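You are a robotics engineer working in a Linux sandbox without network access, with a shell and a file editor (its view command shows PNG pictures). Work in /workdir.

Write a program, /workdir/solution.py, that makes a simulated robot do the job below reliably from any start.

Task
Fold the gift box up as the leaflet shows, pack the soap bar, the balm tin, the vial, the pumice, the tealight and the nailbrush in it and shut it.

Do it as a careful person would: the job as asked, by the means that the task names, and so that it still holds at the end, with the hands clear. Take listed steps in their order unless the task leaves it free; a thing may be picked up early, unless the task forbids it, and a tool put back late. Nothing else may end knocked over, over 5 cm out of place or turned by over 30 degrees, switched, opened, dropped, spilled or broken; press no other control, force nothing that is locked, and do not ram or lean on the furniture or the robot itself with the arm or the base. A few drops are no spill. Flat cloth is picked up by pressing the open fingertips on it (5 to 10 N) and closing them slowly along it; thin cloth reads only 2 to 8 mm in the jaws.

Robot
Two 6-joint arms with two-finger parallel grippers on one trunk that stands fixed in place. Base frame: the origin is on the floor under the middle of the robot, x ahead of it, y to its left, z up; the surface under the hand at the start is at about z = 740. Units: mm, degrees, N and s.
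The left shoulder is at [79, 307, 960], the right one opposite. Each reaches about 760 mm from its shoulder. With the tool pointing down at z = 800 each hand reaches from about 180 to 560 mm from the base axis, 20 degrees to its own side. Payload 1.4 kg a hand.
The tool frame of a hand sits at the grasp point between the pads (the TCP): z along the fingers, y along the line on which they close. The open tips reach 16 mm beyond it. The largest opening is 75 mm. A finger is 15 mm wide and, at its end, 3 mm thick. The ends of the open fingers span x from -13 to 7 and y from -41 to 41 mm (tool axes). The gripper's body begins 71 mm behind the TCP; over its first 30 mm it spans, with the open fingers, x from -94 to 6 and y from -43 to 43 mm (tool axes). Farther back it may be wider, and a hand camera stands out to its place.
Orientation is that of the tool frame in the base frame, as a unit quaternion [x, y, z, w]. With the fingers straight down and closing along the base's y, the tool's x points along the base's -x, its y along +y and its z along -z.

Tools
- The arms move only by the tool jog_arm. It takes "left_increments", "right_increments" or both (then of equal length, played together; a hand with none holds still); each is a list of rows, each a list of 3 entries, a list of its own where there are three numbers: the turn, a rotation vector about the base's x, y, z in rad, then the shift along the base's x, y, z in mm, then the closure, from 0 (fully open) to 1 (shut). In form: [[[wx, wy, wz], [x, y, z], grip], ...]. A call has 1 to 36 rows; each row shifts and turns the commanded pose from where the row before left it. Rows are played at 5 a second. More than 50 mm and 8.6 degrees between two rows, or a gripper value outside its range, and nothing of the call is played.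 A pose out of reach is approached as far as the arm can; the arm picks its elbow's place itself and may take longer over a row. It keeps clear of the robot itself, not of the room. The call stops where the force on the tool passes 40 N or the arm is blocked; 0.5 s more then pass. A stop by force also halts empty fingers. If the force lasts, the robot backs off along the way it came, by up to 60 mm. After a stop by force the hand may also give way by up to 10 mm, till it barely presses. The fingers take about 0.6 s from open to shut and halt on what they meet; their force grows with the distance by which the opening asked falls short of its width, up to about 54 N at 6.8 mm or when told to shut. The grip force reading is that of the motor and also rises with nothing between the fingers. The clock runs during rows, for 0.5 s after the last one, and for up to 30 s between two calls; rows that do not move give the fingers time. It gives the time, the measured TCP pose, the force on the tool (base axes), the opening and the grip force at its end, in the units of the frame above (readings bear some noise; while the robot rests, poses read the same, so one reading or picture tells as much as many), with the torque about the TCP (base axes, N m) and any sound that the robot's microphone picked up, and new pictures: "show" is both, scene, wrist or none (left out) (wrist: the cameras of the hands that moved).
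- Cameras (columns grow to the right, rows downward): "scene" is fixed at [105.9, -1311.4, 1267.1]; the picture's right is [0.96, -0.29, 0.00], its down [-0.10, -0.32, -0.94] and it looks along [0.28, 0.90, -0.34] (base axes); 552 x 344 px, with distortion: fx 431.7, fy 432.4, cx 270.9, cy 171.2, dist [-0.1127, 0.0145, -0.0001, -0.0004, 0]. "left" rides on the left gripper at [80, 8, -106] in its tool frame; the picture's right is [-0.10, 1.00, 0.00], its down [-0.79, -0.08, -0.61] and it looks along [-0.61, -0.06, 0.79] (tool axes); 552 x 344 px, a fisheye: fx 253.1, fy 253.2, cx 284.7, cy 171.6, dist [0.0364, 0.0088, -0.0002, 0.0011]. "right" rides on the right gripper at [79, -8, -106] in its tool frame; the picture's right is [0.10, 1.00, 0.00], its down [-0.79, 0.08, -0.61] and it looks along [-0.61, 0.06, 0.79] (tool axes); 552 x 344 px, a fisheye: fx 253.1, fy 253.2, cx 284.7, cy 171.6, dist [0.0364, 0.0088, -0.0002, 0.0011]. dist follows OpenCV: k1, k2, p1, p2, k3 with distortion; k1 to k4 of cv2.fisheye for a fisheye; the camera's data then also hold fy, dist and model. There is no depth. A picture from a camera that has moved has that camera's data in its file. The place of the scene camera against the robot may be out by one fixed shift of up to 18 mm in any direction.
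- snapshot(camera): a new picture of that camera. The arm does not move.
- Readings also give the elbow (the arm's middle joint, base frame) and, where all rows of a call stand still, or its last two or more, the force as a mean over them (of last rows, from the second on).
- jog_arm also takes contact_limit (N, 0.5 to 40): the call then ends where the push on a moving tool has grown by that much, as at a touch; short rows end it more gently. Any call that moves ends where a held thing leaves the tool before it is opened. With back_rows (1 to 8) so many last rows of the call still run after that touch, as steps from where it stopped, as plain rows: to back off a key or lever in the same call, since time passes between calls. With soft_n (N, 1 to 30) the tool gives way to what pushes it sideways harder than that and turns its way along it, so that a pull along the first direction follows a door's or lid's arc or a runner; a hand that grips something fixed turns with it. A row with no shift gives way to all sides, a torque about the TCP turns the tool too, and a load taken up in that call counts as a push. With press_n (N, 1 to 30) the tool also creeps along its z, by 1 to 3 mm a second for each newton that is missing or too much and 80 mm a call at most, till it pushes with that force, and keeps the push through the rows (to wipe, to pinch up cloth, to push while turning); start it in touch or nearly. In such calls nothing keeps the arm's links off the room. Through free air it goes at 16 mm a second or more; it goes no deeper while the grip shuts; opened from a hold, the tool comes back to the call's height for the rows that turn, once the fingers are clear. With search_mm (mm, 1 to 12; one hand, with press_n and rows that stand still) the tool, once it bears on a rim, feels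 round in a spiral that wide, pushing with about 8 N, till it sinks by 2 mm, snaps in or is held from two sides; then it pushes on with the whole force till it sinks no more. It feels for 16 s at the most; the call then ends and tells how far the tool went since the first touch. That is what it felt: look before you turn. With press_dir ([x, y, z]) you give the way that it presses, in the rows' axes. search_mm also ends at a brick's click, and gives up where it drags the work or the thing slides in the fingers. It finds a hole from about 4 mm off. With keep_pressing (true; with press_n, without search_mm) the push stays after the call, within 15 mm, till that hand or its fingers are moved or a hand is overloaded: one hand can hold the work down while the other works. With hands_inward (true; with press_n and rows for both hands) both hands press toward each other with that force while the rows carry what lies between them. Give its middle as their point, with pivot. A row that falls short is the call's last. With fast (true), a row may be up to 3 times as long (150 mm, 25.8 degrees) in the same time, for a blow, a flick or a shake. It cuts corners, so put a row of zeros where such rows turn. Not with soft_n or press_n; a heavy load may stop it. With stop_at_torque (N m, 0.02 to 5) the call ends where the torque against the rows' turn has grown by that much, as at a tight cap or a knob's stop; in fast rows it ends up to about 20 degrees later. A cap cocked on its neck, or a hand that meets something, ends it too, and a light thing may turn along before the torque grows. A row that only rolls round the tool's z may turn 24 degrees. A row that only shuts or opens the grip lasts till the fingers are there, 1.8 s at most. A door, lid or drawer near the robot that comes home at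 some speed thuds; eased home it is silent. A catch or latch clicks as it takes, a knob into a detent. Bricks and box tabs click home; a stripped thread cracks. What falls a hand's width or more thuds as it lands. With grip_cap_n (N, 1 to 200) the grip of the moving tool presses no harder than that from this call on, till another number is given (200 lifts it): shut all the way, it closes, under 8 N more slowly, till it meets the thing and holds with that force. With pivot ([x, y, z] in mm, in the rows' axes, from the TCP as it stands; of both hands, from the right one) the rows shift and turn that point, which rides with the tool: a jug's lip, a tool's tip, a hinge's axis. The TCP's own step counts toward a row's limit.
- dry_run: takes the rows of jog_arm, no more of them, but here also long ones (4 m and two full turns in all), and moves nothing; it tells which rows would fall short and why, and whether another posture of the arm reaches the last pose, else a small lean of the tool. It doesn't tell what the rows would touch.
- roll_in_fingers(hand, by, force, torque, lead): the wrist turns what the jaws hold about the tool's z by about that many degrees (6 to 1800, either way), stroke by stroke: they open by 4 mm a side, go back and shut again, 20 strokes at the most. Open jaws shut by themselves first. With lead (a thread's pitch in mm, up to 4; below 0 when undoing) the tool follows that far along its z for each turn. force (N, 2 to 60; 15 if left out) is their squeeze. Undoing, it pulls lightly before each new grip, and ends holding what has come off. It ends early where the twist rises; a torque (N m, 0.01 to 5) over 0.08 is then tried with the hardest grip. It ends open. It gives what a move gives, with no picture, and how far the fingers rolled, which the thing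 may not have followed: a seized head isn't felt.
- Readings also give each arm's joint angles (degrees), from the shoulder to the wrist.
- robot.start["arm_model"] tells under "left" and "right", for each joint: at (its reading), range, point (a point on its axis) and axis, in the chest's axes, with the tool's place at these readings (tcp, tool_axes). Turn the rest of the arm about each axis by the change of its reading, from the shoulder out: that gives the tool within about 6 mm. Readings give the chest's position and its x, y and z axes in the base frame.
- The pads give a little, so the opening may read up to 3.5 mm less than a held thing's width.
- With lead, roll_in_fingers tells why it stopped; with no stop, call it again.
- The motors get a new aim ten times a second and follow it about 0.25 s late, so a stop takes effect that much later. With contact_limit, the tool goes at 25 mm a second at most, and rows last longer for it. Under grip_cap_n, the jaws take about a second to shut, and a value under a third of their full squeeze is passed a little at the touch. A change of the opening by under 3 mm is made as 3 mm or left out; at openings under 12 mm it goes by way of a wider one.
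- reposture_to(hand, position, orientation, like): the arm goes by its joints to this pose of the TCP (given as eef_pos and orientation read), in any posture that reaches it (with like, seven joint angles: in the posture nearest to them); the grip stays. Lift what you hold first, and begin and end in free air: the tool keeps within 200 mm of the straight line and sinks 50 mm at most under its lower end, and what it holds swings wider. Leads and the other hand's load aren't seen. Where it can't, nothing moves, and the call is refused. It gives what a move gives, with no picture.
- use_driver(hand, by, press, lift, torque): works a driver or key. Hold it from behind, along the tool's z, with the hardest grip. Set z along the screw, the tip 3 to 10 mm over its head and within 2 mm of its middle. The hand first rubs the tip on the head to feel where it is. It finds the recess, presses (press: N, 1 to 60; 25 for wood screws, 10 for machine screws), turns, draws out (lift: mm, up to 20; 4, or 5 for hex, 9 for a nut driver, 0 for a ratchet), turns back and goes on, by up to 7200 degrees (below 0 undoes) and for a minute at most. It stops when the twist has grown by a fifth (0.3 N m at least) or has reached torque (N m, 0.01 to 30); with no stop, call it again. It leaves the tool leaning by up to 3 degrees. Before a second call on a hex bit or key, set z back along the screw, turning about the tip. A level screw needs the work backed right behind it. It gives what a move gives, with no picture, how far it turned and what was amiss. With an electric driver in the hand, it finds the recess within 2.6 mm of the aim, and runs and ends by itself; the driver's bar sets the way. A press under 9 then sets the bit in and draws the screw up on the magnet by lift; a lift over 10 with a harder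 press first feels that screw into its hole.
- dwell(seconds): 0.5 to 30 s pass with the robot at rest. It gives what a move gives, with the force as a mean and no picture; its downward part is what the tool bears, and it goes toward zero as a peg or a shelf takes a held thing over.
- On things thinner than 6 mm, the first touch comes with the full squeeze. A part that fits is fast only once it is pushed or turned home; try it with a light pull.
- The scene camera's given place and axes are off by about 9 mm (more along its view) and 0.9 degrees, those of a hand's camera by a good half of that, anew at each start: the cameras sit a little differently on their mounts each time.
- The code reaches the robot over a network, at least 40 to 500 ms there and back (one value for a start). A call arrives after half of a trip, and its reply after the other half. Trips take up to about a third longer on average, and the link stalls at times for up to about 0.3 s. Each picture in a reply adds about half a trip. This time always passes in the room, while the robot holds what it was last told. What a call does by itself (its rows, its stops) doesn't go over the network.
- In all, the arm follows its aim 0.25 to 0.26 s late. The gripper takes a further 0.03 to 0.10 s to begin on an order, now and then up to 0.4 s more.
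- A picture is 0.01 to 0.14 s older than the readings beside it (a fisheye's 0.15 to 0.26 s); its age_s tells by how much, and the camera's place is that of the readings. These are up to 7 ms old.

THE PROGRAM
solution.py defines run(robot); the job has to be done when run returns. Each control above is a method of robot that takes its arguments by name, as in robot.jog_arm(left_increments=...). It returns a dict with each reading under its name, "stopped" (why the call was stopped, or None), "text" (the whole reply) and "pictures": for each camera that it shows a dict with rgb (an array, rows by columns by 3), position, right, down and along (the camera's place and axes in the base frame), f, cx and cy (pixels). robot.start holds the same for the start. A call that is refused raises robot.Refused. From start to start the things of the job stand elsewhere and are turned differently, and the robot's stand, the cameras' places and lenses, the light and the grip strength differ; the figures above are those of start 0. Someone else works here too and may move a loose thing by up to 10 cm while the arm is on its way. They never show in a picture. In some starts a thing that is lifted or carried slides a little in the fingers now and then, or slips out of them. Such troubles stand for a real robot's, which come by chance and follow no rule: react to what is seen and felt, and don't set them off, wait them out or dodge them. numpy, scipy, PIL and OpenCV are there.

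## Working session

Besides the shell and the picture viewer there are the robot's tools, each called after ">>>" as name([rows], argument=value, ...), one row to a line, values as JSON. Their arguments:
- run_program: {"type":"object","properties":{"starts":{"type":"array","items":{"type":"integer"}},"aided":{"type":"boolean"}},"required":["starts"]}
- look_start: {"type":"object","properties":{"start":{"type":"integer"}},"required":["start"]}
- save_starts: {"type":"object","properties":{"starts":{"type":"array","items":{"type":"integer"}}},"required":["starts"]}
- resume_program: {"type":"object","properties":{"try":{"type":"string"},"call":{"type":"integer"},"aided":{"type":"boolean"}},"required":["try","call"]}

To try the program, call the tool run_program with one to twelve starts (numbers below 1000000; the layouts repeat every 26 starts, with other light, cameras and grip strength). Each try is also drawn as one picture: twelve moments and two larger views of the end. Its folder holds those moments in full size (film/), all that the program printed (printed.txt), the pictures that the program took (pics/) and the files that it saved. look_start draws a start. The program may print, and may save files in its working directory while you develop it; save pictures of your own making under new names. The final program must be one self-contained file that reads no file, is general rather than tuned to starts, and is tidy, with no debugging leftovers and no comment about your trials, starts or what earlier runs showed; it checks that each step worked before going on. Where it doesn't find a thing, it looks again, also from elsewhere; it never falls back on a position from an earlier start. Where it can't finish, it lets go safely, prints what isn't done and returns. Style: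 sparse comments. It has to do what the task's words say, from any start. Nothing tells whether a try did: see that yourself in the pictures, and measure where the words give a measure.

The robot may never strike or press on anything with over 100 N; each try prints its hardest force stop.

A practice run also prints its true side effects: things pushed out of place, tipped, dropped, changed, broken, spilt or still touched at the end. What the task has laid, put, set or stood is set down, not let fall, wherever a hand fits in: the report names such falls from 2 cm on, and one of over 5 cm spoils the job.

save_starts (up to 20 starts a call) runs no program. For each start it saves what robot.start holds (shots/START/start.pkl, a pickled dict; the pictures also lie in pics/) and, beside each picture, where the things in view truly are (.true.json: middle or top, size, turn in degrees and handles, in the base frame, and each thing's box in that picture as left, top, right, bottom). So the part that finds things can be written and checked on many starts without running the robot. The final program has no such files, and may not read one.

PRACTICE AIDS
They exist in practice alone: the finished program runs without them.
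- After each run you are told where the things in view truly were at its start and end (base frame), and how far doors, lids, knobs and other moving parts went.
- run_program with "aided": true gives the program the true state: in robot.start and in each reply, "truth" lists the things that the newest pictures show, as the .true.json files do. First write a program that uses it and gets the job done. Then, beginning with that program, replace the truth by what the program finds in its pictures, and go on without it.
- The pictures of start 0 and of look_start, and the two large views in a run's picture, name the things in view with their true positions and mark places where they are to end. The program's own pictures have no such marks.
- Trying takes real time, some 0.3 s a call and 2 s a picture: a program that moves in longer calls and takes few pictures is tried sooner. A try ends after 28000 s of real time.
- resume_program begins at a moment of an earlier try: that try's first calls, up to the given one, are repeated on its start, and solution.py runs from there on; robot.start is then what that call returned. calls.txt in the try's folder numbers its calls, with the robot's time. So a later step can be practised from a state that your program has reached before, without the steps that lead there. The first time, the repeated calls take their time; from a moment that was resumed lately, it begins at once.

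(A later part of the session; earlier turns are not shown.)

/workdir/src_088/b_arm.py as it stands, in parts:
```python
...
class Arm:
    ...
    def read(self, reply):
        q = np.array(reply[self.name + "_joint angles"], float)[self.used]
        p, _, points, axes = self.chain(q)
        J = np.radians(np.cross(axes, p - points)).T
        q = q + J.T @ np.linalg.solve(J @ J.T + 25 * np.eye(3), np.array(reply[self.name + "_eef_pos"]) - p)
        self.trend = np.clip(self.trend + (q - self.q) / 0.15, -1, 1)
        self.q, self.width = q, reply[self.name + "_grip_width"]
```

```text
truly, parts that move: gift box left front ear turns from 90 (shut) to 0 (open) degrees: -0 at the start, -36.1 to 147.5 on the way, 89.6 at the end; gift box front wall turns from 90 (shut) to 0 (open) degrees: -0 at the start, -0 to 90.6 on the way, 89.5 at the end; gift box wall top turns from 90 (shut) to 0 (open) degrees: -0 at the start, -0 to 98.4 on the way, 83.1 at the end; gift box inner wall turns from 90 (shut) to 0 (open) degrees: -0 at the start, -0 to 110.1 on the way, 96 at the end; gift box left side turns from 90 (shut) to 0 (open) degrees: 0 at the start, 0 to 148.8 on the way, 89.6 at the end; gift box left back ear turns from 90 (shut) to 0 (open) degrees: 0 at the start, -36 to 149.5 on the way, 89.4 at the end; gift box back wall turns from 90 (shut) to 0 (open) degrees: -0 at the start, -0.2 to 90.5 on the way, 87.4 at the end; gift box right front ear turns from 90 (shut) to 0 (open) degrees: -0 at the start, -31.2 to 146.5 on the way, 89.6 at the end

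start 414: the program ran to its end; ended at 1411 s after 562 calls; force stops 0; side effects: none; picture: runs/089_start414/film.png
truly, at the start (base frame, mm): gift box middle [333.0, -167.0, 741.0], turned -103.0 degrees; soap bar middle [578.0, 199.0, 757.0], turned 114.0 degrees; gift box inside top [335.0, -167.0, 743.0], turned -103.0 degrees; balm tin middle [498.0, 171.0, 757.0], turned 100.0 degrees; vial middle [418.0, 143.0, 757.0], turned 107.0 degrees; pumice middle [518.0, -537.0, 757.0], turned -144.0 degrees; tealight middle [459.0, -476.0, 756.0], turned -136.0 degrees; nailbrush middle [400.0, -415.0, 757.0], turned -130.0 degrees; yellow t-shirt middle [492.0, 431.0, 773.0], its own corners (two of the hem, then the upper outer ends) [[507.0, 475.0, 741.0], [511.0, 420.0, 741.0], [511.0, 332.0, 741.0], [441.0, 476.0, 741.0]], the middle of its top edge [490.0, 401.0, 797.0], 19% lying open; brush board middle [459.0, -476.0, 744.0], turned -136.0 degrees; muslin middle [504.0, -703.0, 754.0], its own corners [[494.0, -633.0, 741.0], [440.0, -678.0, 741.0], [534.0, -741.0, 767.0], [579.0, -671.0, 741.0]], 22% lying open; soap board middle [498.0, 171.0, 744.0], turned 110.0 degrees; gift box right side middle [303.0, -294.0, 741.0], turned to 0.0 degrees (shut 90.0, open 0.0); gift box right back ear middle [401.0, -318.0, 741.0], turned to 0.0 degrees (shut 90.0, open 0.0); gift box right front ear middle [203.0, -271.0, 741.0], turned to -0.0 degrees (shut 90.0, open 0.0); gift box right lid wing middle [500.0, -331.0, 741.0], turned to 0.0 degrees (shut 90.0, open 0.0)
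truly, at the end (base frame, mm): gift box middle [334.0, -50.0, 741.0], turned -92.0 degrees; soap bar middle [298.0, -46.0, 752.0], turned 177.0 degrees; gift box inside top [336.0, -50.0, 743.0], turned -92.0 degrees; balm tin middle [370.0, 5.0, 752.0], turned -113.0 degrees; vial middle [307.0, 9.0, 752.0], turned 175.0 degrees; pumice middle [361.0, -57.0, 752.0], turned 177.0 degrees; tealight middle [363.0, -114.0, 751.0], turned -14.0 degrees; nailbrush middle [301.0, -110.0, 752.0], turned 177.0 degrees; yellow t-shirt middle [492.0, 431.0, 773.0], its own corners (two of the hem, then the upper outer ends) [[507.0, 475.0, 741.0], [511.0, 420.0, 741.0], [511.0, 332.0, 741.0], [441.0, 476.0, 741.0]], the middle of its top edge [490.0, 401.0, 797.0], 19% lying open; brush board middle [459.0, -476.0, 744.0], turned -136.0 degrees; gift box right side middle [329.0, -156.0, 766.0], turned to 89.6 degrees (shut 90.0, open 0.0); gift box right lid wing middle [332.0, -152.0, 768.0], turned to 87.9 degrees (shut 90.0, open 0.0); gift box right back ear middle [402.0, -132.0, 766.0], turned to 92.8 degrees (shut 90.0, open 0.0); gift box right front ear middle [257.0, -124.0, 766.0], turned to 89.6 degrees (shut 90.0, open 0.0); soap board middle [498.0, 171.0, 744.0], turned 110.0 degrees; gift box lid middle [339.0, -50.0, 787.0], turned to 92.4 degrees (shut 90.0, open 0.0)
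truly, parts that move: gift box right side turns from 90 (shut) to 0 (open) degrees: 0 at the start, 0 to 155.4 on the way, 89.6 at the end; gift box right back ear turns from 90 (shut) to 0 (open) degrees: 0 at the start, -60.1 to 154.1 on the way, 92.8 at the end; gift box right front ear turns from 90 (shut) to 0 (open) degrees: -0 at the start, -60.1 to 148 on the way, 89.6 at the end; gift box right lid wing turns from 90 (shut) to 0 (open) degrees: 0 at the start, 0 to 148.6 on the way, 87.9 at the end; gift box left front ear turns from 90 (shut) to 0 (open) degrees: -0 at the start, -31.1 to 146.8 on the way, 89.6 at the end; gift box left side turns from 90 (shut) to 0 (open) degrees: 0 at the start, 0 to 147.6 on the way, 89 at the end; gift box left back ear turns from 90 (shut) to 0 (open) degrees: 0 at the start, -31 to 154.9 on the way, 92.9 at the end; gift box wall top turns from 90 (shut) to 0 (open) degrees: -0 at the start, -0 to 98.5 on the way, 85.4 at the end

start 415: the program ran to its end; ended at 1513 s after 562 calls; force stops 0; side effects: none; picture: runs/089_start415/film.png
truly, at the start (base frame, mm): gift box middle [362.0, -16.0, 741.0], turned -73.0 degrees; soap bar middle [454.0, 324.0, 757.0], turned -111.0 degrees; gift box inside top [364.0, -16.0, 743.0], turned -73.0 degrees; balm tin middle [531.0, 288.0, 757.0], turned -125.0 degrees; vial middle [608.0, 253.0, 757.0], turned -118.0 degrees; pumice middle [590.0, -299.0, 757.0], turned -101.0 degrees; tealight middle [505.0, -295.0, 756.0], turned -93.0 degrees; nailbrush middle [420.0, -291.0, 757.0], turned -87.0 degrees; gift box left side middle [323.0, 109.0, 741.0], turned to 0.0 degrees (shut 90.0, open 0.0); gift box left front ear middle [225.0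, 78.0, 741.0], turned to -0.0 degrees (shut 90.0, open 0.0); gift box left back ear middle [419.0, 139.0, 741.0], turned to 0.0 degrees (shut 90.0, open 0.0); gift box wall top middle [239.0, -55.0, 741.0], turned to -0.0 degrees (shut 90.0, open 0.0); gift box front wall middle [265.0, -46.0, 741.0], turned to -0.0 degrees (shut 90.0, open 0.0); gift box inner wall middle [212.0, -63.0, 741.0], turned to -0.0 degrees (shut 90.0, open 0.0); gift box right front ear middle [303.0, -172.0, 741.0], turned to -0.0 degrees (shut 90.0, open 0.0); gift box back wall middle [459.0, 14.0, 741.0], turned to -0.0 degrees (shut 90.0, open 0.0)
truly, at the end (base frame, mm): gift box inside top [348.0, -1.0, 743.0], turned -92.0 degrees; brush board middle [506.0, -295.0, 744.0], turned -93.0 degrees; soap board middle [531.0, 288.0, 744.0], turned -115.0 degrees; gift box right lid wing middle [347.0, -104.0, 772.0], turned to 87.8 degrees (shut 90.0, open 0.0); gift box right side middle [343.0, -108.0, 766.0], turned to 89.6 degrees (shut 90.0, open 0.0); gift box left lid wing middle [354.0, 101.0, 772.0], turned to 87.8 degrees (shut 90.0, open 0.0); gift box left side middle [351.0, 105.0, 766.0], turned to 89.7 degrees (shut 90.0, open 0.0); gift box right front ear middle [270.0, -76.0, 766.0], turned to 89.6 degrees (shut 90.0, open 0.0); yellow t-shirt middle [542.0, 581.0, 773.0], its own corners (two of the hem, then the upper outer ends) [[557.0, 625.0, 741.0], [562.0, 570.0, 741.0], [561.0, 482.0, 741.0], [491.0, 626.0, 741.0]], the middle of its top edge [540.0, 551.0, 797.0], 19% lying open; muslin middle [555.0, -553.0, 754.0], its own corners [[544.0, -483.0, 741.0], [490.0, -528.0, 741.0], [584.0, -591.0, 767.0], [629.0, -521.0, 741.0]], 22% lying open; gift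 box lid middle [354.0, -2.0, 791.0], turned to 92.4 degrees (shut 90.0, open 0.0); gift box wall top middle [273.0, 1.0, 791.0], turned to 80.3 degrees (shut 90.0, open 0.0); gift box lid flap middle [281.0, 1.0, 770.0], turned to 87.3 degrees (shut 90.0, open 0.0)
truly, parts that move: gift box left side turns from 90 (shut) to 0 (open) degrees: 0 at the start, 0 to 149.4 on the way, 89.7 at the end; gift box left front ear turns from 90 (shut) to 0 (open) degrees: -0 at the start, -38.4 to 147.1 on the way, 89.6 at the end; gift box left back ear turns from 90 (shut) to 0 (open) degrees: 0 at the start, -38.3 to 154.3 on the way, 90.4 at the end; gift box wall top turns from 90 (shut) to 0 (open) degrees: -0 at the start, -0 to 98 on the way, 80.3 at the end; gift box front wall turns from 90 (shut) to 0 (open) degrees: -0 at the start, -0 to 90.3 on the way, 89.5 at the end; gift box inner wall turns from 90 (shut) to 0 (open) degrees: -0 at the start, -0 to 110 on the way, 98.7 at the end; gift box right front ear turns from 90 (shut) to 0 (open) degrees: -0 at the start, -28.3 to 147.1 on the way, 89.6 at the end; gift box back wall turns from 90 (shut) to 0 (open) degrees: -0 at the start, -0.2 to 90.6 on the way, 87.6 at the end

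start 416: the program ran to its end; ended at 1411 s after 580 calls; force stops 0; side effects: none; picture: runs/089_start416/film.png
truly, at the start (base frame, mm): gift box middle [391.0, -101.0, 741.0], turned -90.0 degrees; soap bar middle [638.0, 149.0, 757.0], turned 87.0 degrees; gift box inside top [393.0, -101.0, 743.0], turned -90.0 degrees; balm tin middle [553.0, 159.0, 757.0], turned 73.0 degrees; vial middle [469.0, 170.0, 757.0], turned 80.0 degrees; pumice middle [527.0, -402.0, 757.0], turned -39.0 degrees; tealight middle [483.0, -475.0, 756.0], turned -31.0 degrees; nailbrush middle [439.0, -548.0, 757.0], turned -25.0 degrees; yellow t-shirt middle [542.0, 431.0, 773.0], its own corners (two of the hem, then the upper outer ends) [[557.0, 475.0, 741.0], [561.0, 420.0, 741.0], [561.0, 332.0, 741.0], [491.0, 476.0, 741.0]], the middle of its top edge [540.0, 401.0, 797.0], 19% lying open; brush board middle [483.0, -475.0, 744.0], turned -31.0 degrees; gift box right front ear middle [288.0, -231.0, 741.0], turned to -0.0 degrees (shut 90.0, open 0.0); soap board middle [553.0, 159.0, 744.0], turned 83.0 degrees; gift box left front ear middle [290.0, 31.0, 741.0], turned to -0.0 degrees (shut 90.0, open 0.0); gift box right side middle [390.0, -232.0, 741.0], turned to 0.0 degrees (shut 90.0, open 0.0); gift box left side middle [392.0, 31.0, 741.0], turned to 0.0 degrees (shut 90.0, open 0.0)
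truly, at the end (base frame, mm): gift box middle [337.0, -21.0, 741.0], turned -88.0 degrees; soap bar middle [305.0, -18.0, 752.0], turned 2.0 degrees; gift box inside top [338.0, -21.0, 743.0], turned -88.0 degrees; balm tin middle [367.0, 39.0, 752.0], turned 129.0 degrees; vial middle [309.0, 36.0, 752.0], turned 1.0 degrees; pumice middle [369.0, -25.0, 752.0], turned 2.0 degrees; tealight middle [370.0, -80.0, 751.0], turned 90.0 degrees; nailbrush middle [311.0, -81.0, 752.0], turned 2.0 degrees; yellow t-shirt middle [542.0, 431.0, 773.0], its own corners (two of the hem, then the upper outer ends) [[557.0, 475.0, 741.0], [561.0, 420.0, 741.0], [561.0, 332.0, 741.0], [491.0, 476.0, 741.0]], the middle of its top edge [540.0, 401.0, 797.0], 19% lying open; brush board middle [483.0, -475.0, 744.0], turned -31.0 degrees; gift box right lid wing middle [344.0, -123.0, 772.0], turned to 87.8 degrees (shut 90.0, open 0.0); gift box right side middle [340.0, -127.0, 766.0], turned to 89.6 degrees (shut 90.0, open 0.0); gift box right front ear middle [266.0, -101.0, 766.0], turned to 89.6 degrees (shut 90.0, open 0.0); gift box left lid wing middle [337.0, 82.0, 772.0], turned to 87.8 degrees (shut 90.0, open 0.0); gift box left side middle [333.0, 86.0, 766.0], turned to 89.6 degrees (shut 90.0, open 0.0); gift box right back ear middle [413.0, -97.0, 766.0], turned to 89.4 degrees (shut 90.0, open 0.0)
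truly, parts that move: gift box right front ear turns from 90 (shut) to 0 (open) degrees: -0 at the start, -69.8 to 146.6 on the way, 89.6 at the end; gift box left front ear turns from 90 (shut) to 0 (open) degrees: -0 at the start, -31.5 to 147.1 on the way, 89.6 at the end; gift box right side turns from 90 (shut) to 0 (open) degrees: 0 at the start, 0 to 158.3 on the way, 89.6 at the end; gift box left side turns from 90 (shut) to 0 (open) degrees: 0 at the start, 0 to 147.7 on the way, 89.6 at the end; gift box wall top turns from 90 (shut) to 0 (open) degrees: -0 at the start, -0 to 98.3 on the way, 84.9 at the end; gift box front wall turns from 90 (shut) to 0 (open) degrees: -0 at the start, -0 to 90.6 on the way, 89.4 at the end; gift box inner wall turns from 90 (shut) to 0 (open) degrees: -0 at the start, -0 to 109.7 on the way, 94.3 at the end; gift box left back ear turns from 90 (shut) to 0 (open) degrees: 0 at the start, -31.5 to 154.1 on the way, 92.2 at the end

start 419: the program ran to its end; ended at 1367 s after 610 calls; force stops 0; side effects: none; picture: runs/089_start419/film.png
truly, at the start (base frame, mm): gift box middle [342.0, 39.0, 741.0], turned -69.0 degrees; soap bar middle [406.0, 335.0, 757.0], turned -89.0 degrees; gift box inside top [344.0, 39.0, 743.0], turned -69.0 degrees; balm tin middle [491.0, 331.0, 757.0], turned -103.0 degrees; vial middle [575.0, 326.0, 757.0], turned -96.0 degrees; pumice middle [570.0, -266.0, 757.0], turned -106.0 degrees; tealight middle [486.0, -255.0, 756.0], turned -98.0 degrees; nailbrush middle [402.0, -243.0, 757.0], turned -92.0 degrees; yellow t-shirt middle [492.0, 631.0, 773.0], its own corners (two of the hem, then the upper outer ends) [[507.0, 675.0, 741.0], [512.0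, 620.0, 741.0], [511.0, 532.0, 741.0], [441.0, 676.0, 741.0]], the middle of its top edge [490.0, 601.0, 797.0], 19% lying open; muslin middle [505.0, -503.0, 754.0], its own corners [[494.0, -433.0, 741.0], [440.0, -478.0, 741.0], [534.0, -541.0, 767.0], [579.0, -471.0, 741.0]], 22% lying open; soap board middle [491.0, 331.0, 744.0], turned -93.0 degrees; brush board middle [486.0, -255.0, 744.0], turned -98.0 degrees; gift box right front ear middle [295.0, -121.0, 741.0], turned to -0.0 degrees (shut 90.0, open 0.0); gift box left back ear middle [388.0, 198.0, 741.0], turned to 0.0 degrees (shut 90.0, open 0.0); gift box left lid wing middle [485.0, 224.0, 741.0], turned to 0.0 degrees (shut 90.0, open 0.0)
truly, at the end (base frame, mm): gift box middle [326.0, 3.0, 741.0], turned -93.0 degrees; gift box inside top [328.0, 3.0, 743.0], turned -93.0 degrees; soap board middle [491.0, 331.0, 744.0], turned -93.0 degrees; brush board middle [486.0, -255.0, 744.0], turned -98.0 degrees; muslin middle [505.0, -503.0, 754.0], its own corners [[494.0, -433.0, 741.0], [440.0, -478.0, 741.0], [534.0, -541.0, 767.0], [579.0, -471.0, 741.0]], 22% lying open; gift box right lid wing middle [325.0, -100.0, 772.0], turned to 87.8 degrees (shut 90.0, open 0.0); gift box right side middle [321.0, -104.0, 766.0], turned to 89.6 degrees (shut 90.0, open 0.0); gift box left lid wing middle [335.0, 105.0, 772.0], turned to 87.8 degrees (shut 90.0, open 0.0); gift box left side middle [331.0, 109.0, 766.0], turned to 89.6 degrees (shut 90.0, open 0.0); gift box right front ear middle [249.0, -71.0, 766.0], turned to 89.6 degrees (shut 90.0, open 0.0); yellow t-shirt middle [492.0, 631.0, 773.0], its own corners (two of the hem, then the upper outer ends) [[507.0, 675.0, 741.0], [512.0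, 620.0, 741.0], [511.0, 532.0, 741.0], [441.0, 676.0, 741.0]], the middle of its top edge [490.0, 601.0, 797.0], 19% lying open; gift box lid middle [333.0, 2.0, 791.0], turned to 92.6 degrees (shut 90.0, open 0.0); gift box wall top middle [252.0, 6.0, 791.0], turned to 83.8 degrees (shut 90.0, open 0.0)
truly, parts that move: gift box right front ear turns from 90 (shut) to 0 (open) degrees: -0 at the start, -27.9 to 145.9 on the way, 89.6 at the end; gift box left back ear turns from 90 (shut) to 0 (open) degrees: 0 at the start, -72 to 150.3 on the way, 89.4 at the end; gift box left lid wing turns from 90 (shut) to 0 (open) degrees: 0 at the start, 0 to 149.1 on the way, 87.8 at the end; gift box left side turns from 90 (shut) to 0 (open) degrees: 0 at the start, 0 to 159 on the way, 89.6 at the end; gift box left front ear turns from 90 (shut) to 0 (open) degrees: -0 at the start, -72 to 147.6 on the way, 89.6 at the end; gift box front wall turns from 90 (shut) to 0 (open) degrees: -0 at the start, -0 to 90.6 on the way, 89.4 at the end; gift box wall top turns from 90 (shut) to 0 (open) degrees: -0 at the start, -0 to 98.4 on the way, 83.8 at the end; gift box inner wall turns from 90 (shut) to 0 (open) degrees: -0 at the start, -0 to 110.6 on the way, 95.3 at the end

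start 421: the program ran to its end; ended at 1354 s after 583 calls; force stops 0; side effects: none; picture: runs/089_start421/film.png
truly, at the start (base frame, mm): gift box middle [379.0, -36.0, 741.0], turned -122.0 degrees; soap bar middle [542.0, 309.0, 757.0], turned 130.0 degrees; gift box inside top [380.0, -37.0, 743.0], turned -122.0 degrees; balm tin middle [473.0, 259.0, 757.0], turned 116.0 degrees; vial middle [404.0, 210.0, 757.0], turned 123.0 degrees; pumice middle [522.0, -411.0, 757.0], turned -121.0 degrees; tealight middle [443.0, -377.0, 756.0], turned -113.0 degrees; nailbrush middle [365.0, -344.0, 757.0], turned -107.0 degrees; gift box right back ear middle [395.0, -200.0, 741.0], turned to 0.0 degrees (shut 90.0, open 0.0); gift box right side middle [309.0, -147.0, 741.0], turned to 0.0 degrees (shut 90.0, open 0.0); yellow t-shirt middle [492.0, 531.0, 773.0], its own corners (two of the hem, then the upper outer ends) [[507.0, 575.0, 741.0], [512.0, 520.0, 741.0], [511.0, 432.0, 741.0], [441.0, 576.0, 741.0]], the middle of its top edge [490.0, 501.0, 797.0], 19% lying open; gift box back wall middle [465.0, -90.0, 741.0], turned to -0.0 degrees (shut 90.0, open 0.0); gift box right lid wing middle [485.0, -244.0, 741.0], turned to 0.0 degrees (shut 90.0, open 0.0); gift box right front ear middle [223.0, -92.0, 741.0], turned to -0.0 degrees (shut 90.0, open 0.0); gift box lid middle [546.0, -140.0, 741.0], turned to 0.0 degrees (shut 90.0, open 0.0); gift box front wall middle [293.0, 18.0, 741.0], turned to -0.0 degrees (shut 90.0, open 0.0)
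truly, at the end (base frame, mm): gift box inside top [345.0, 1.0, 743.0], turned -92.0 degrees; brush board middle [443.0, -377.0, 744.0], turned -113.0 degrees; soap board middle [473.0, 259.0, 744.0], turned 126.0 degrees; yellow t-shirt middle [492.0, 531.0, 773.0], its own corners (two of the hem, then the upper outer ends) [[507.0, 575.0, 741.0], [512.0, 520.0, 741.0], [511.0, 432.0, 741.0], [441.0, 576.0, 741.0]], the middle of its top edge [490.0, 501.0, 797.0], 19% lying open; gift box right lid wing middle [345.0, -102.0, 771.0], turned to 87.8 degrees (shut 90.0, open 0.0); gift box left lid wing middle [350.0, 104.0, 771.0], turned to 87.8 degrees (shut 90.0, open 0.0); gift box right side middle [340.0, -105.0, 766.0], turned to 89.7 degrees (shut 90.0, open 0.0); gift box left side middle [346.0, 108.0, 766.0], turned to 89.7 degrees (shut 90.0, open 0.0); gift box right front ear middle [268.0, -74.0, 766.0], turned to 89.6 degrees (shut 90.0, open 0.0); muslin middle [505.0, -603.0, 754.0], its own corners [[494.0, -533.0, 741.0], [440.0, -578.0, 741.0], [534.0, -641.0, 767.0], [579.0, -571.0, 741.0]], 22% lying open; gift box lid middle [350.0, 1.0, 790.0], turned to 93.2 degrees (shut 90.0, open 0.0); gift box wall top middle [270.0, 3.0, 791.0], turned to 82.7 degrees (shut 90.0, open 0.0)
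truly, parts that move: gift box right back ear turns from 90 (shut) to 0 (open) degrees: 0 at the start, -40.7 to 152.6 on the way, 92.7 at the end; gift box right side turns from 90 (shut) to 0 (open) degrees: 0 at the start, 0 to 150 on the way, 89.7 at the end; gift box back wall turns from 90 (shut) to 0 (open) degrees: -0 at the start, -0.4 to 90.5 on the way, 87.4 at the end; gift box right lid wing turns from 90 (shut) to 0 (open) degrees: 0 at the start, 0 to 148.3 on the way, 87.8 at the end; gift box right front ear turns from 90 (shut) to 0 (open) degrees: -0 at the start, -40.7 to 146 on the way, 89.6 at the end; gift box lid turns from 90 (shut) to 0 (open) degrees: 0 at the start, -0.5 to 93.2 on the way, 93.2 at the end; gift box front wall turns from 90 (shut) to 0 (open) degrees: -0 at the start, -0 to 90.7 on the way, 89.5 at the end; gift box inner wall turns from 90 (shut) to 0 (open) degrees: -0 at the start, -0 to 110.2 on the way, 96.4 at the end

start 423: the program ran to its end; ended at 1372 s after 564 calls; force stops 0; side effects: none; picture: runs/089_start423/film.png
truly, at the start (base frame, mm): gift box middle [330.0, 44.0, 741.0], turned -113.0 degrees; soap bar middle [400.0, 270.0, 757.0], turned -53.0 degrees; gift box inside top [332.0, 43.0, 743.0], turned -113.0 degrees; balm tin middle [471.0, 317.0, 757.0], turned -67.0 degrees; vial middle [542.0, 364.0, 757.0], turned -60.0 degrees; pumice middle [387.0, -276.0, 757.0], turned 61.0 degrees; tealight middle [466.0, -307.0, 756.0], turned 69.0 degrees; nailbrush middle [545.0, -338.0, 757.0], turned 75.0 degrees; gift box right back ear middle [373.0, -116.0, 741.0], turned to 0.0 degrees (shut 90.0, open 0.0); gift box right side middle [280.0, -77.0, 741.0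], turned to 0.0 degrees (shut 90.0, open 0.0); yellow t-shirt middle [492.0, 581.0, 773.0], its own corners (two of the hem, then the upper outer ends) [[507.0, 625.0, 741.0], [512.0, 570.0, 741.0], [511.0, 482.0, 741.0], [441.0, 626.0, 741.0]], the middle of its top edge [490.0, 551.0, 797.0], 19% lying open; gift box right lid wing middle [469.0, -145.0, 741.0], turned to 0.0 degrees (shut 90.0, open 0.0); gift box right front ear middle [186.0, -38.0, 741.0], turned to -0.0 degrees (shut 90.0, open 0.0); gift box back wall middle [424.0, 5.0, 741.0], turned to -0.0 degrees (shut 90.0, open 0.0); gift box lid middle [513.0, -32.0, 741.0], turned to 0.0 degrees (shut 90.0, open 0.0); gift box front wall middle [237.0, 83.0, 741.0], turned to -0.0 degrees (shut 90.0, open 0.0)
truly, at the end (base frame, mm): gift box middle [345.0, -5.0, 741.0], turned -90.0 degrees; soap bar middle [309.0, -2.0, 752.0], turned 0.0 degrees; gift box inside top [347.0, -5.0, 743.0], turned -90.0 degrees; balm tin middle [306.0, 55.0, 752.0], turned 23.0 degrees; vial middle [365.0, 55.0, 752.0], turned 179.0 degrees; pumice middle [376.0, -9.0, 752.0], turned 0.0 degrees; tealight middle [304.0, -67.0, 751.0], turned 159.0 degrees; nailbrush middle [364.0, -67.0, 752.0], turned 0.0 degrees; brush board middle [466.0, -307.0, 744.0], turned 69.0 degrees; soap board middle [471.0, 317.0, 744.0], turned -57.0 degrees; gift box right lid wing middle [349.0, -108.0, 772.0], turned to 87.8 degrees (shut 90.0, open 0.0); gift box right side middle [346.0, -112.0, 766.0], turned to 89.6 degrees (shut 90.0, open 0.0); gift box left lid wing middle [348.0, 98.0, 773.0], turned to 87.8 degrees (shut 90.0, open 0.0); gift box left side middle [344.0, 102.0, 766.0], turned to 89.6 degrees (shut 90.0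, open 0.0); yellow t-shirt middle [492.0, 581.0, 773.0], its own corners (two of the hem, then the upper outer ends) [[507.0, 625.0, 741.0], [512.0, 570.0, 741.0], [511.0, 482.0, 741.0], [441.0, 626.0, 741.0]], the middle of its top edge [490.0, 551.0, 797.0], 19% lying open; muslin middle [505.0, -553.0, 754.0], its own corners [[494.0, -483.0, 741.0], [440.0, -528.0, 741.0], [534.0, -591.0, 767.0], [579.0, -521.0, 741.0]], 22% lying open
truly, parts that move: gift box right back ear turns from 90 (shut) to 0 (open) degrees: 0 at the start, -31.1 to 147.6 on the way, 89.4 at the end; gift box right side turns from 90 (shut) to 0 (open) degrees: 0 at the start, 0 to 147.6 on the way, 89.6 at the end; gift box right lid wing turns from 90 (shut) to 0 (open) degrees: 0 at the start, 0 to 148.5 on the way, 87.8 at the end; gift box right front ear turns from 90 (shut) to 0 (open) degrees: -0 at the start, -31.2 to 146.4 on the way, 89.6 at the end; gift box back wall turns from 90 (shut) to 0 (open) degrees: -0 at the start, -0.4 to 90.5 on the way, 87.3 at the end; gift box lid turns from 90 (shut) to 0 (open) degrees: 0 at the start, -0.6 to 92.2 on the way, 92.1 at the end; gift box front wall turns from 90 (shut) to 0 (open) degrees: -0 at the start, -0 to 90.6 on the way, 89.5 at the end; gift box left front ear turns from 90 (shut) to 0 (open) degrees: -0 at the start, -30.8 to 146.8 on the way, 89.6 at the end

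start 424: the program ran to its end; ended at 1296 s after 567 calls; force stops 0; side effects: none; picture: runs/089_start424/film.png
truly, at the start (base frame, mm): gift box middle [401.0, -133.0, 741.0], turned -74.0 degrees; soap bar middle [419.0, 145.0, 757.0], turned 16.0 degrees; gift box inside top [403.0, -132.0, 743.0], turned -74.0 degrees; balm tin middle [402.0, 228.0, 757.0], turned 2.0 degrees; vial middle [385.0, 311.0, 757.0], turned 9.0 degrees; pumice middle [520.0, -343.0, 757.0], turned -23.0 degrees; tealight middle [499.0, -425.0, 756.0], turned -15.0 degrees; nailbrush middle [477.0, -507.0, 757.0], turned -9.0 degrees; gift box left front ear middle [266.0, -36.0, 741.0], turned to -0.0 degrees (shut 90.0, open 0.0); gift box left side middle [364.0, -7.0, 741.0], turned to 0.0 degrees (shut 90.0, open 0.0); gift box left back ear middle [461.0, 21.0, 741.0], turned to 0.0 degrees (shut 90.0, open 0.0); gift box right front ear middle [340.0, -287.0, 741.0], turned to -0.0 degrees (shut 90.0, open 0.0); gift box front wall middle [304.0, -161.0, 741.0], turned to -0.0 degrees (shut 90.0, open 0.0); gift box wall top middle [277.0, -169.0, 741.0], turned to -0.0 degrees (shut 90.0, open 0.0); gift box inner wall middle [251.0, -177.0, 741.0], turned to 0.0 degrees (shut 90.0, open 0.0); soap board middle [402.0, 228.0, 744.0], turned 12.0 degrees
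truly, at the end (base frame, mm): gift box middle [340.0, -39.0, 741.0], turned -89.0 degrees; soap bar middle [310.0, -36.0, 752.0], turned 1.0 degrees; gift box inside top [342.0, -39.0, 743.0], turned -89.0 degrees; balm tin middle [374.0, 22.0, 752.0], turned 92.0 degrees; vial middle [314.0, 22.0, 752.0], turned 1.0 degrees; pumice middle [375.0, -38.0, 752.0], turned 3.0 degrees; tealight middle [378.0, -97.0, 751.0], turned 106.0 degrees; nailbrush middle [315.0, -101.0, 752.0], turned 1.0 degrees; soap board middle [402.0, 228.0, 744.0], turned 12.0 degrees; yellow t-shirt middle [492.0, 481.0, 773.0], its own corners (two of the hem, then the upper outer ends) [[507.0, 525.0, 741.0], [512.0, 470.0, 741.0], [511.0, 382.0, 741.0], [441.0, 526.0, 741.0]], the middle of its top edge [490.0, 451.0, 797.0], 19% lying open; brush board middle [499.0, -425.0, 744.0], turned -15.0 degrees; gift box right lid wing middle [347.0, -142.0, 772.0], turned to 87.8 degrees (shut 90.0, open 0.0); gift box right side middle [343.0, -146.0, 766.0], turned to 89.6 degrees (shut 90.0, open 0.0); gift box right front ear middle [269.0, -118.0, 766.0], turned to 89.6 degrees (shut 90.0, open 0.0); gift box right back ear middle [415.0, -116.0, 766.0], turned to 89.4 degrees (shut 90.0, open 0.0); gift box left lid wing middle [342.0, 64.0, 772.0], turned to 87.8 degrees (shut 90.0, open 0.0)
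truly, parts that move: gift box left front ear turns from 90 (shut) to 0 (open) degrees: -0 at the start, -33 to 147.9 on the way, 89.6 at the end; gift box left side turns from 90 (shut) to 0 (open) degrees: 0 at the start, 0 to 148 on the way, 89 at the end; gift box left back ear turns from 90 (shut) to 0 (open) degrees: 0 at the start, -33 to 150 on the way, 92.9 at the end; gift box right front ear turns from 90 (shut) to 0 (open) degrees: -0 at the start, -40.6 to 148 on the way, 89.6 at the end; gift box front wall turns from 90 (shut) to 0 (open) degrees: -0 at the start, -0 to 90.6 on the way, 89.4 at the end; gift box wall top turns from 90 (shut) to 0 (open) degrees: -0 at the start, -0 to 98.4 on the way, 84.8 at the end; gift box inner wall turns from 90 (shut) to 0 (open) degrees: 0 at the start, 0 to 109.6 on the way, 94.4 at the end; gift box right side turns from 90 (shut) to 0 (open) degrees: 0 at the start, 0 to 150 on the way, 89.6 at the end

start 425: the program ran to its end; ended at 1394 s after 585 calls; force stops 0; side effects: none; picture: runs/089_start425/film.png
truly, at the start (base frame, mm): gift box middle [317.0, -169.0, 741.0], turned -99.0 degrees; soap bar middle [358.0, 175.0, 757.0], turned -107.0 degrees; gift box inside top [318.0, -169.0, 743.0], turned -99.0 degrees; balm tin middle [437.0, 144.0, 757.0], turned -121.0 degrees; vial middle [515.0, 113.0, 757.0], turned -114.0 degrees; pumice middle [521.0, -443.0, 757.0], turned -82.0 degrees; tealight middle [439.0, -466.0, 756.0], turned -74.0 degrees; nailbrush middle [358.0, -489.0, 757.0], turned -68.0 degrees; gift box right side middle [296.0, -298.0, 741.0], turned to 0.0 degrees (shut 90.0, open 0.0); gift box right back ear middle [396.0, -314.0, 741.0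], turned to 0.0 degrees (shut 90.0, open 0.0); gift box left front ear middle [236.0, -24.0, 741.0], turned to -0.0 degrees (shut 90.0, open 0.0); gift box left side middle [337.0, -39.0, 741.0], turned to 0.0 degrees (shut 90.0, open 0.0); gift box right front ear middle [195.0, -282.0, 741.0], turned to -0.0 degrees (shut 90.0, open 0.0); gift box right lid wing middle [496.0, -319.0, 741.0], turned to 0.0 degrees (shut 90.0, open 0.0); gift box back wall middle [417.0, -185.0, 741.0], turned to -0.0 degrees (shut 90.0, open 0.0); brush board middle [439.0, -466.0, 744.0], turned -74.0 degrees
truly, at the end (base frame, mm): gift box middle [332.0, -59.0, 741.0], turned -91.0 degrees; soap bar middle [298.0, -58.0, 752.0], turned 178.0 degrees; gift box inside top [333.0, -59.0, 743.0], turned -91.0 degrees; balm tin middle [298.0, 2.0, 752.0], turned -2.0 degrees; vial middle [354.0, 1.0, 752.0], turned 177.0 degrees; pumice middle [358.0, -68.0, 752.0], turned 179.0 degrees; tealight middle [360.0, -124.0, 751.0], turned 48.0 degrees; nailbrush middle [299.0, -121.0, 752.0], turned -1.0 degrees; yellow t-shirt middle [492.0, 431.0, 773.0], its own corners (two of the hem, then the upper outer ends) [[507.0, 475.0, 741.0], [511.0, 420.0, 741.0], [511.0, 332.0, 741.0], [441.0, 476.0, 741.0]], the middle of its top edge [490.0, 401.0, 797.0], 19% lying open; brush board middle [439.0, -466.0, 744.0], turned -74.0 degrees; gift box right lid wing middle [333.0, -162.0, 772.0], turned to 87.8 degrees (shut 90.0, open 0.0); gift box right side middle [329.0, -166.0, 766.0], turned to 89.6 degrees (shut 90.0, open 0.0); gift box right back ear middle [403.0, -140.0, 766.0], turned to 89.4 degrees (shut 90.0, open 0.0); gift box right front ear middle [257.0, -135.0, 766.0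], turned to 89.6 degrees (shut 90.0, open 0.0); soap board middle [437.0, 144.0, 744.0], turned -111.0 degrees; gift box lid middle [339.0, -60.0, 790.0], turned to 92.5 degrees (shut 90.0, open 0.0)
truly, parts that move: gift box right side turns from 90 (shut) to 0 (open) degrees: 0 at the start, 0 to 157.8 on the way, 89.6 at the end; gift box right back ear turns from 90 (shut) to 0 (open) degrees: 0 at the start, -68.1 to 149.7 on the way, 89.4 at the end; gift box left front ear turns from 90 (shut) to 0 (open) degrees: -0 at the start, -47.6 to 146.9 on the way, 89.6 at the end; gift box left side turns from 90 (shut) to 0 (open) degrees: 0 at the start, 0 to 151.9 on the way, 89 at the end; gift box right front ear turns from 90 (shut) to 0 (open) degrees: -0 at the start, -68.1 to 147 on the way, 89.6 at the end; gift box right lid wing turns from 90 (shut) to 0 (open) degrees: 0 at the start, 0 to 147.8 on the way, 87.8 at the end; gift box back wall turns from 90 (shut) to 0 (open) degrees: -0 at the start, -0.5 to 90.6 on the way, 87.5 at the end; gift box front wall turns from 90 (shut) to 0 (open) degrees: -0 at the start, -0 to 90.5 on the way, 89.4 at the end

start 428: the program ran to its end; ended at 1491 s after 575 calls; force stops 0; side effects: none; picture: runs/089_start428/film.png
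truly, at the start (base frame, mm): gift box middle [364.0, -45.0, 741.0], turned -79.0 degrees; soap bar middle [463.0, 321.0, 757.0], turned 134.0 degrees; gift box inside top [366.0, -44.0, 743.0], turned -79.0 degrees; balm tin middle [399.0, 266.0, 757.0], turned 120.0 degrees; vial middle [334.0, 211.0, 757.0], turned 127.0 degrees; pumice middle [417.0, -379.0, 757.0], turned 95.0 degrees; tealight middle [500.0, -360.0, 756.0], turned 103.0 degrees; nailbrush middle [583.0, -342.0, 757.0], turned 109.0 degrees; gift box left side middle [339.0, 84.0, 741.0], turned to 0.0 degrees (shut 90.0, open 0.0); gift box left front ear middle [238.0, 64.0, 741.0], turned to -0.0 degrees (shut 90.0, open 0.0); gift box left back ear middle [437.0, 103.0, 741.0], turned to 0.0 degrees (shut 90.0, open 0.0); soap board middle [399.0, 266.0, 744.0], turned 130.0 degrees; gift box front wall middle [265.0, -64.0, 741.0], turned to -0.0 degrees (shut 90.0, open 0.0); gift box wall top middle [237.0, -70.0, 741.0], turned to -0.0 degrees (shut 90.0, open 0.0); gift box back wall middle [463.0, -25.0, 741.0], turned to -0.0 degrees (shut 90.0, open 0.0); gift box inner wall middle [210.0, -75.0, 741.0], turned to -0.0 degrees (shut 90.0, open 0.0)
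truly, at the end (base frame, mm): gift box middle [320.0, -8.0, 741.0], turned -89.0 degrees; soap bar middle [292.0, -5.0, 752.0], turned -180.0 degrees; gift box inside top [322.0, -8.0, 743.0], turned -89.0 degrees; balm tin middle [349.0, 53.0, 752.0], turned -125.0 degrees; vial middle [288.0, 48.0, 752.0], turned -179.0 degrees; pumice middle [350.0, -8.0, 752.0], turned 1.0 degrees; tealight middle [280.0, -68.0, 751.0], turned -166.0 degrees; nailbrush middle [336.0, -67.0, 752.0], turned -178.0 degrees; soap board middle [399.0, 266.0, 744.0], turned 130.0 degrees; brush board middle [500.0, -360.0, 744.0], turned 103.0 degrees; yellow t-shirt middle [492.0, 531.0, 773.0], its own corners (two of the hem, then the upper outer ends) [[507.0, 575.0, 741.0], [512.0, 520.0, 741.0], [511.0, 432.0, 741.0], [441.0, 576.0, 741.0]], the middle of its top edge [490.0, 501.0, 797.0], 19% lying open; gift box right lid wing middle [326.0, -111.0, 772.0], turned to 87.8 degrees (shut 90.0, open 0.0); gift box left lid wing middle [322.0, 95.0, 772.0], turned to 87.8 degrees (shut 90.0, open 0.0); gift box right side middle [323.0, -115.0, 766.0], turned to 89.6 degrees (shut 90.0, open 0.0); gift box left side middle [318.0, 99.0, 766.0], turned to 89.6 degrees (shut 90.0, open 0.0); gift box left back ear middle [392.0, 73.0, 766.0], turned to 89.6 degrees (shut 90.0, open 0.0)
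truly, parts that move: gift box left side turns from 90 (shut) to 0 (open) degrees: 0 at the start, 0 to 157.9 on the way, 89.6 at the end; gift box left front ear turns from 90 (shut) to 0 (open) degrees: -0 at the start, -68.5 to 145.7 on the way, 89.6 at the end; gift box left back ear turns from 90 (shut) to 0 (open) degrees: 0 at the start, -68.5 to 154 on the way, 89.6 at the end; gift box front wall turns from 90 (shut) to 0 (open) degrees: -0 at the start, -0 to 90.5 on the way, 89.5 at the end; gift box wall top turns from 90 (shut) to 0 (open) degrees: -0 at the start, -0 to 98.1 on the way, 80.3 at the end; gift box back wall turns from 90 (shut) to 0 (open) degrees: -0 at the start, -0.4 to 90.6 on the way, 87.4 at the end; gift box inner wall turns from 90 (shut) to 0 (open) degrees: -0 at the start, -0 to 109.5 on the way, 98.8 at the end; gift box right front ear turns from 90 (shut) to 0 (open) degrees: -0 at the start, -65.4 to 147.4 on the way, 89.6 at the end
```

```bash
cd /workdir && python - <<'E'
import glob,cv2,numpy as np
o=[];p=[]
for d in sorted(glob.glob('runs/089_start*')):
    print(d,repr(open(d+'/printed.txt').read()))
    fs=[f for f in sorted(glob.glob(d+'/pics/*.png')) if 'scene' not in f]
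    for lst,f in ((o,fs[-2]),(p,sorted(glob.glob(d+'/film/*.png'))[-1])):
        im=cv2.resize(cv2.imread(f),(552,344),interpolation=cv2.INTER_AREA)
        cv2.putText(im,d[-3:],(3,16),0,0.6,(0,0,0),3);cv2.putText(im,d[-3:],(3,16),0,0.6,(0,255,255),1)
        lst.append(im)
for n,l in (('a',o),('b',p)):
    cv2.imwrite(f'tmp/m089{n}.png',np.vstack([np.hstack(l[i:i+3]) for i in range(0,12,3)]))
E
```

```text
runs/089_start411 ''
runs/089_start412 ''
runs/089_start413 ''
runs/089_start414 ''
runs/089_start415 ''
runs/089_start416 ''
runs/089_start419 ''
runs/089_start421 ''
runs/089_start423 ''
runs/089_start424 ''
runs/089_start425 ''
runs/089_start428 ''
```

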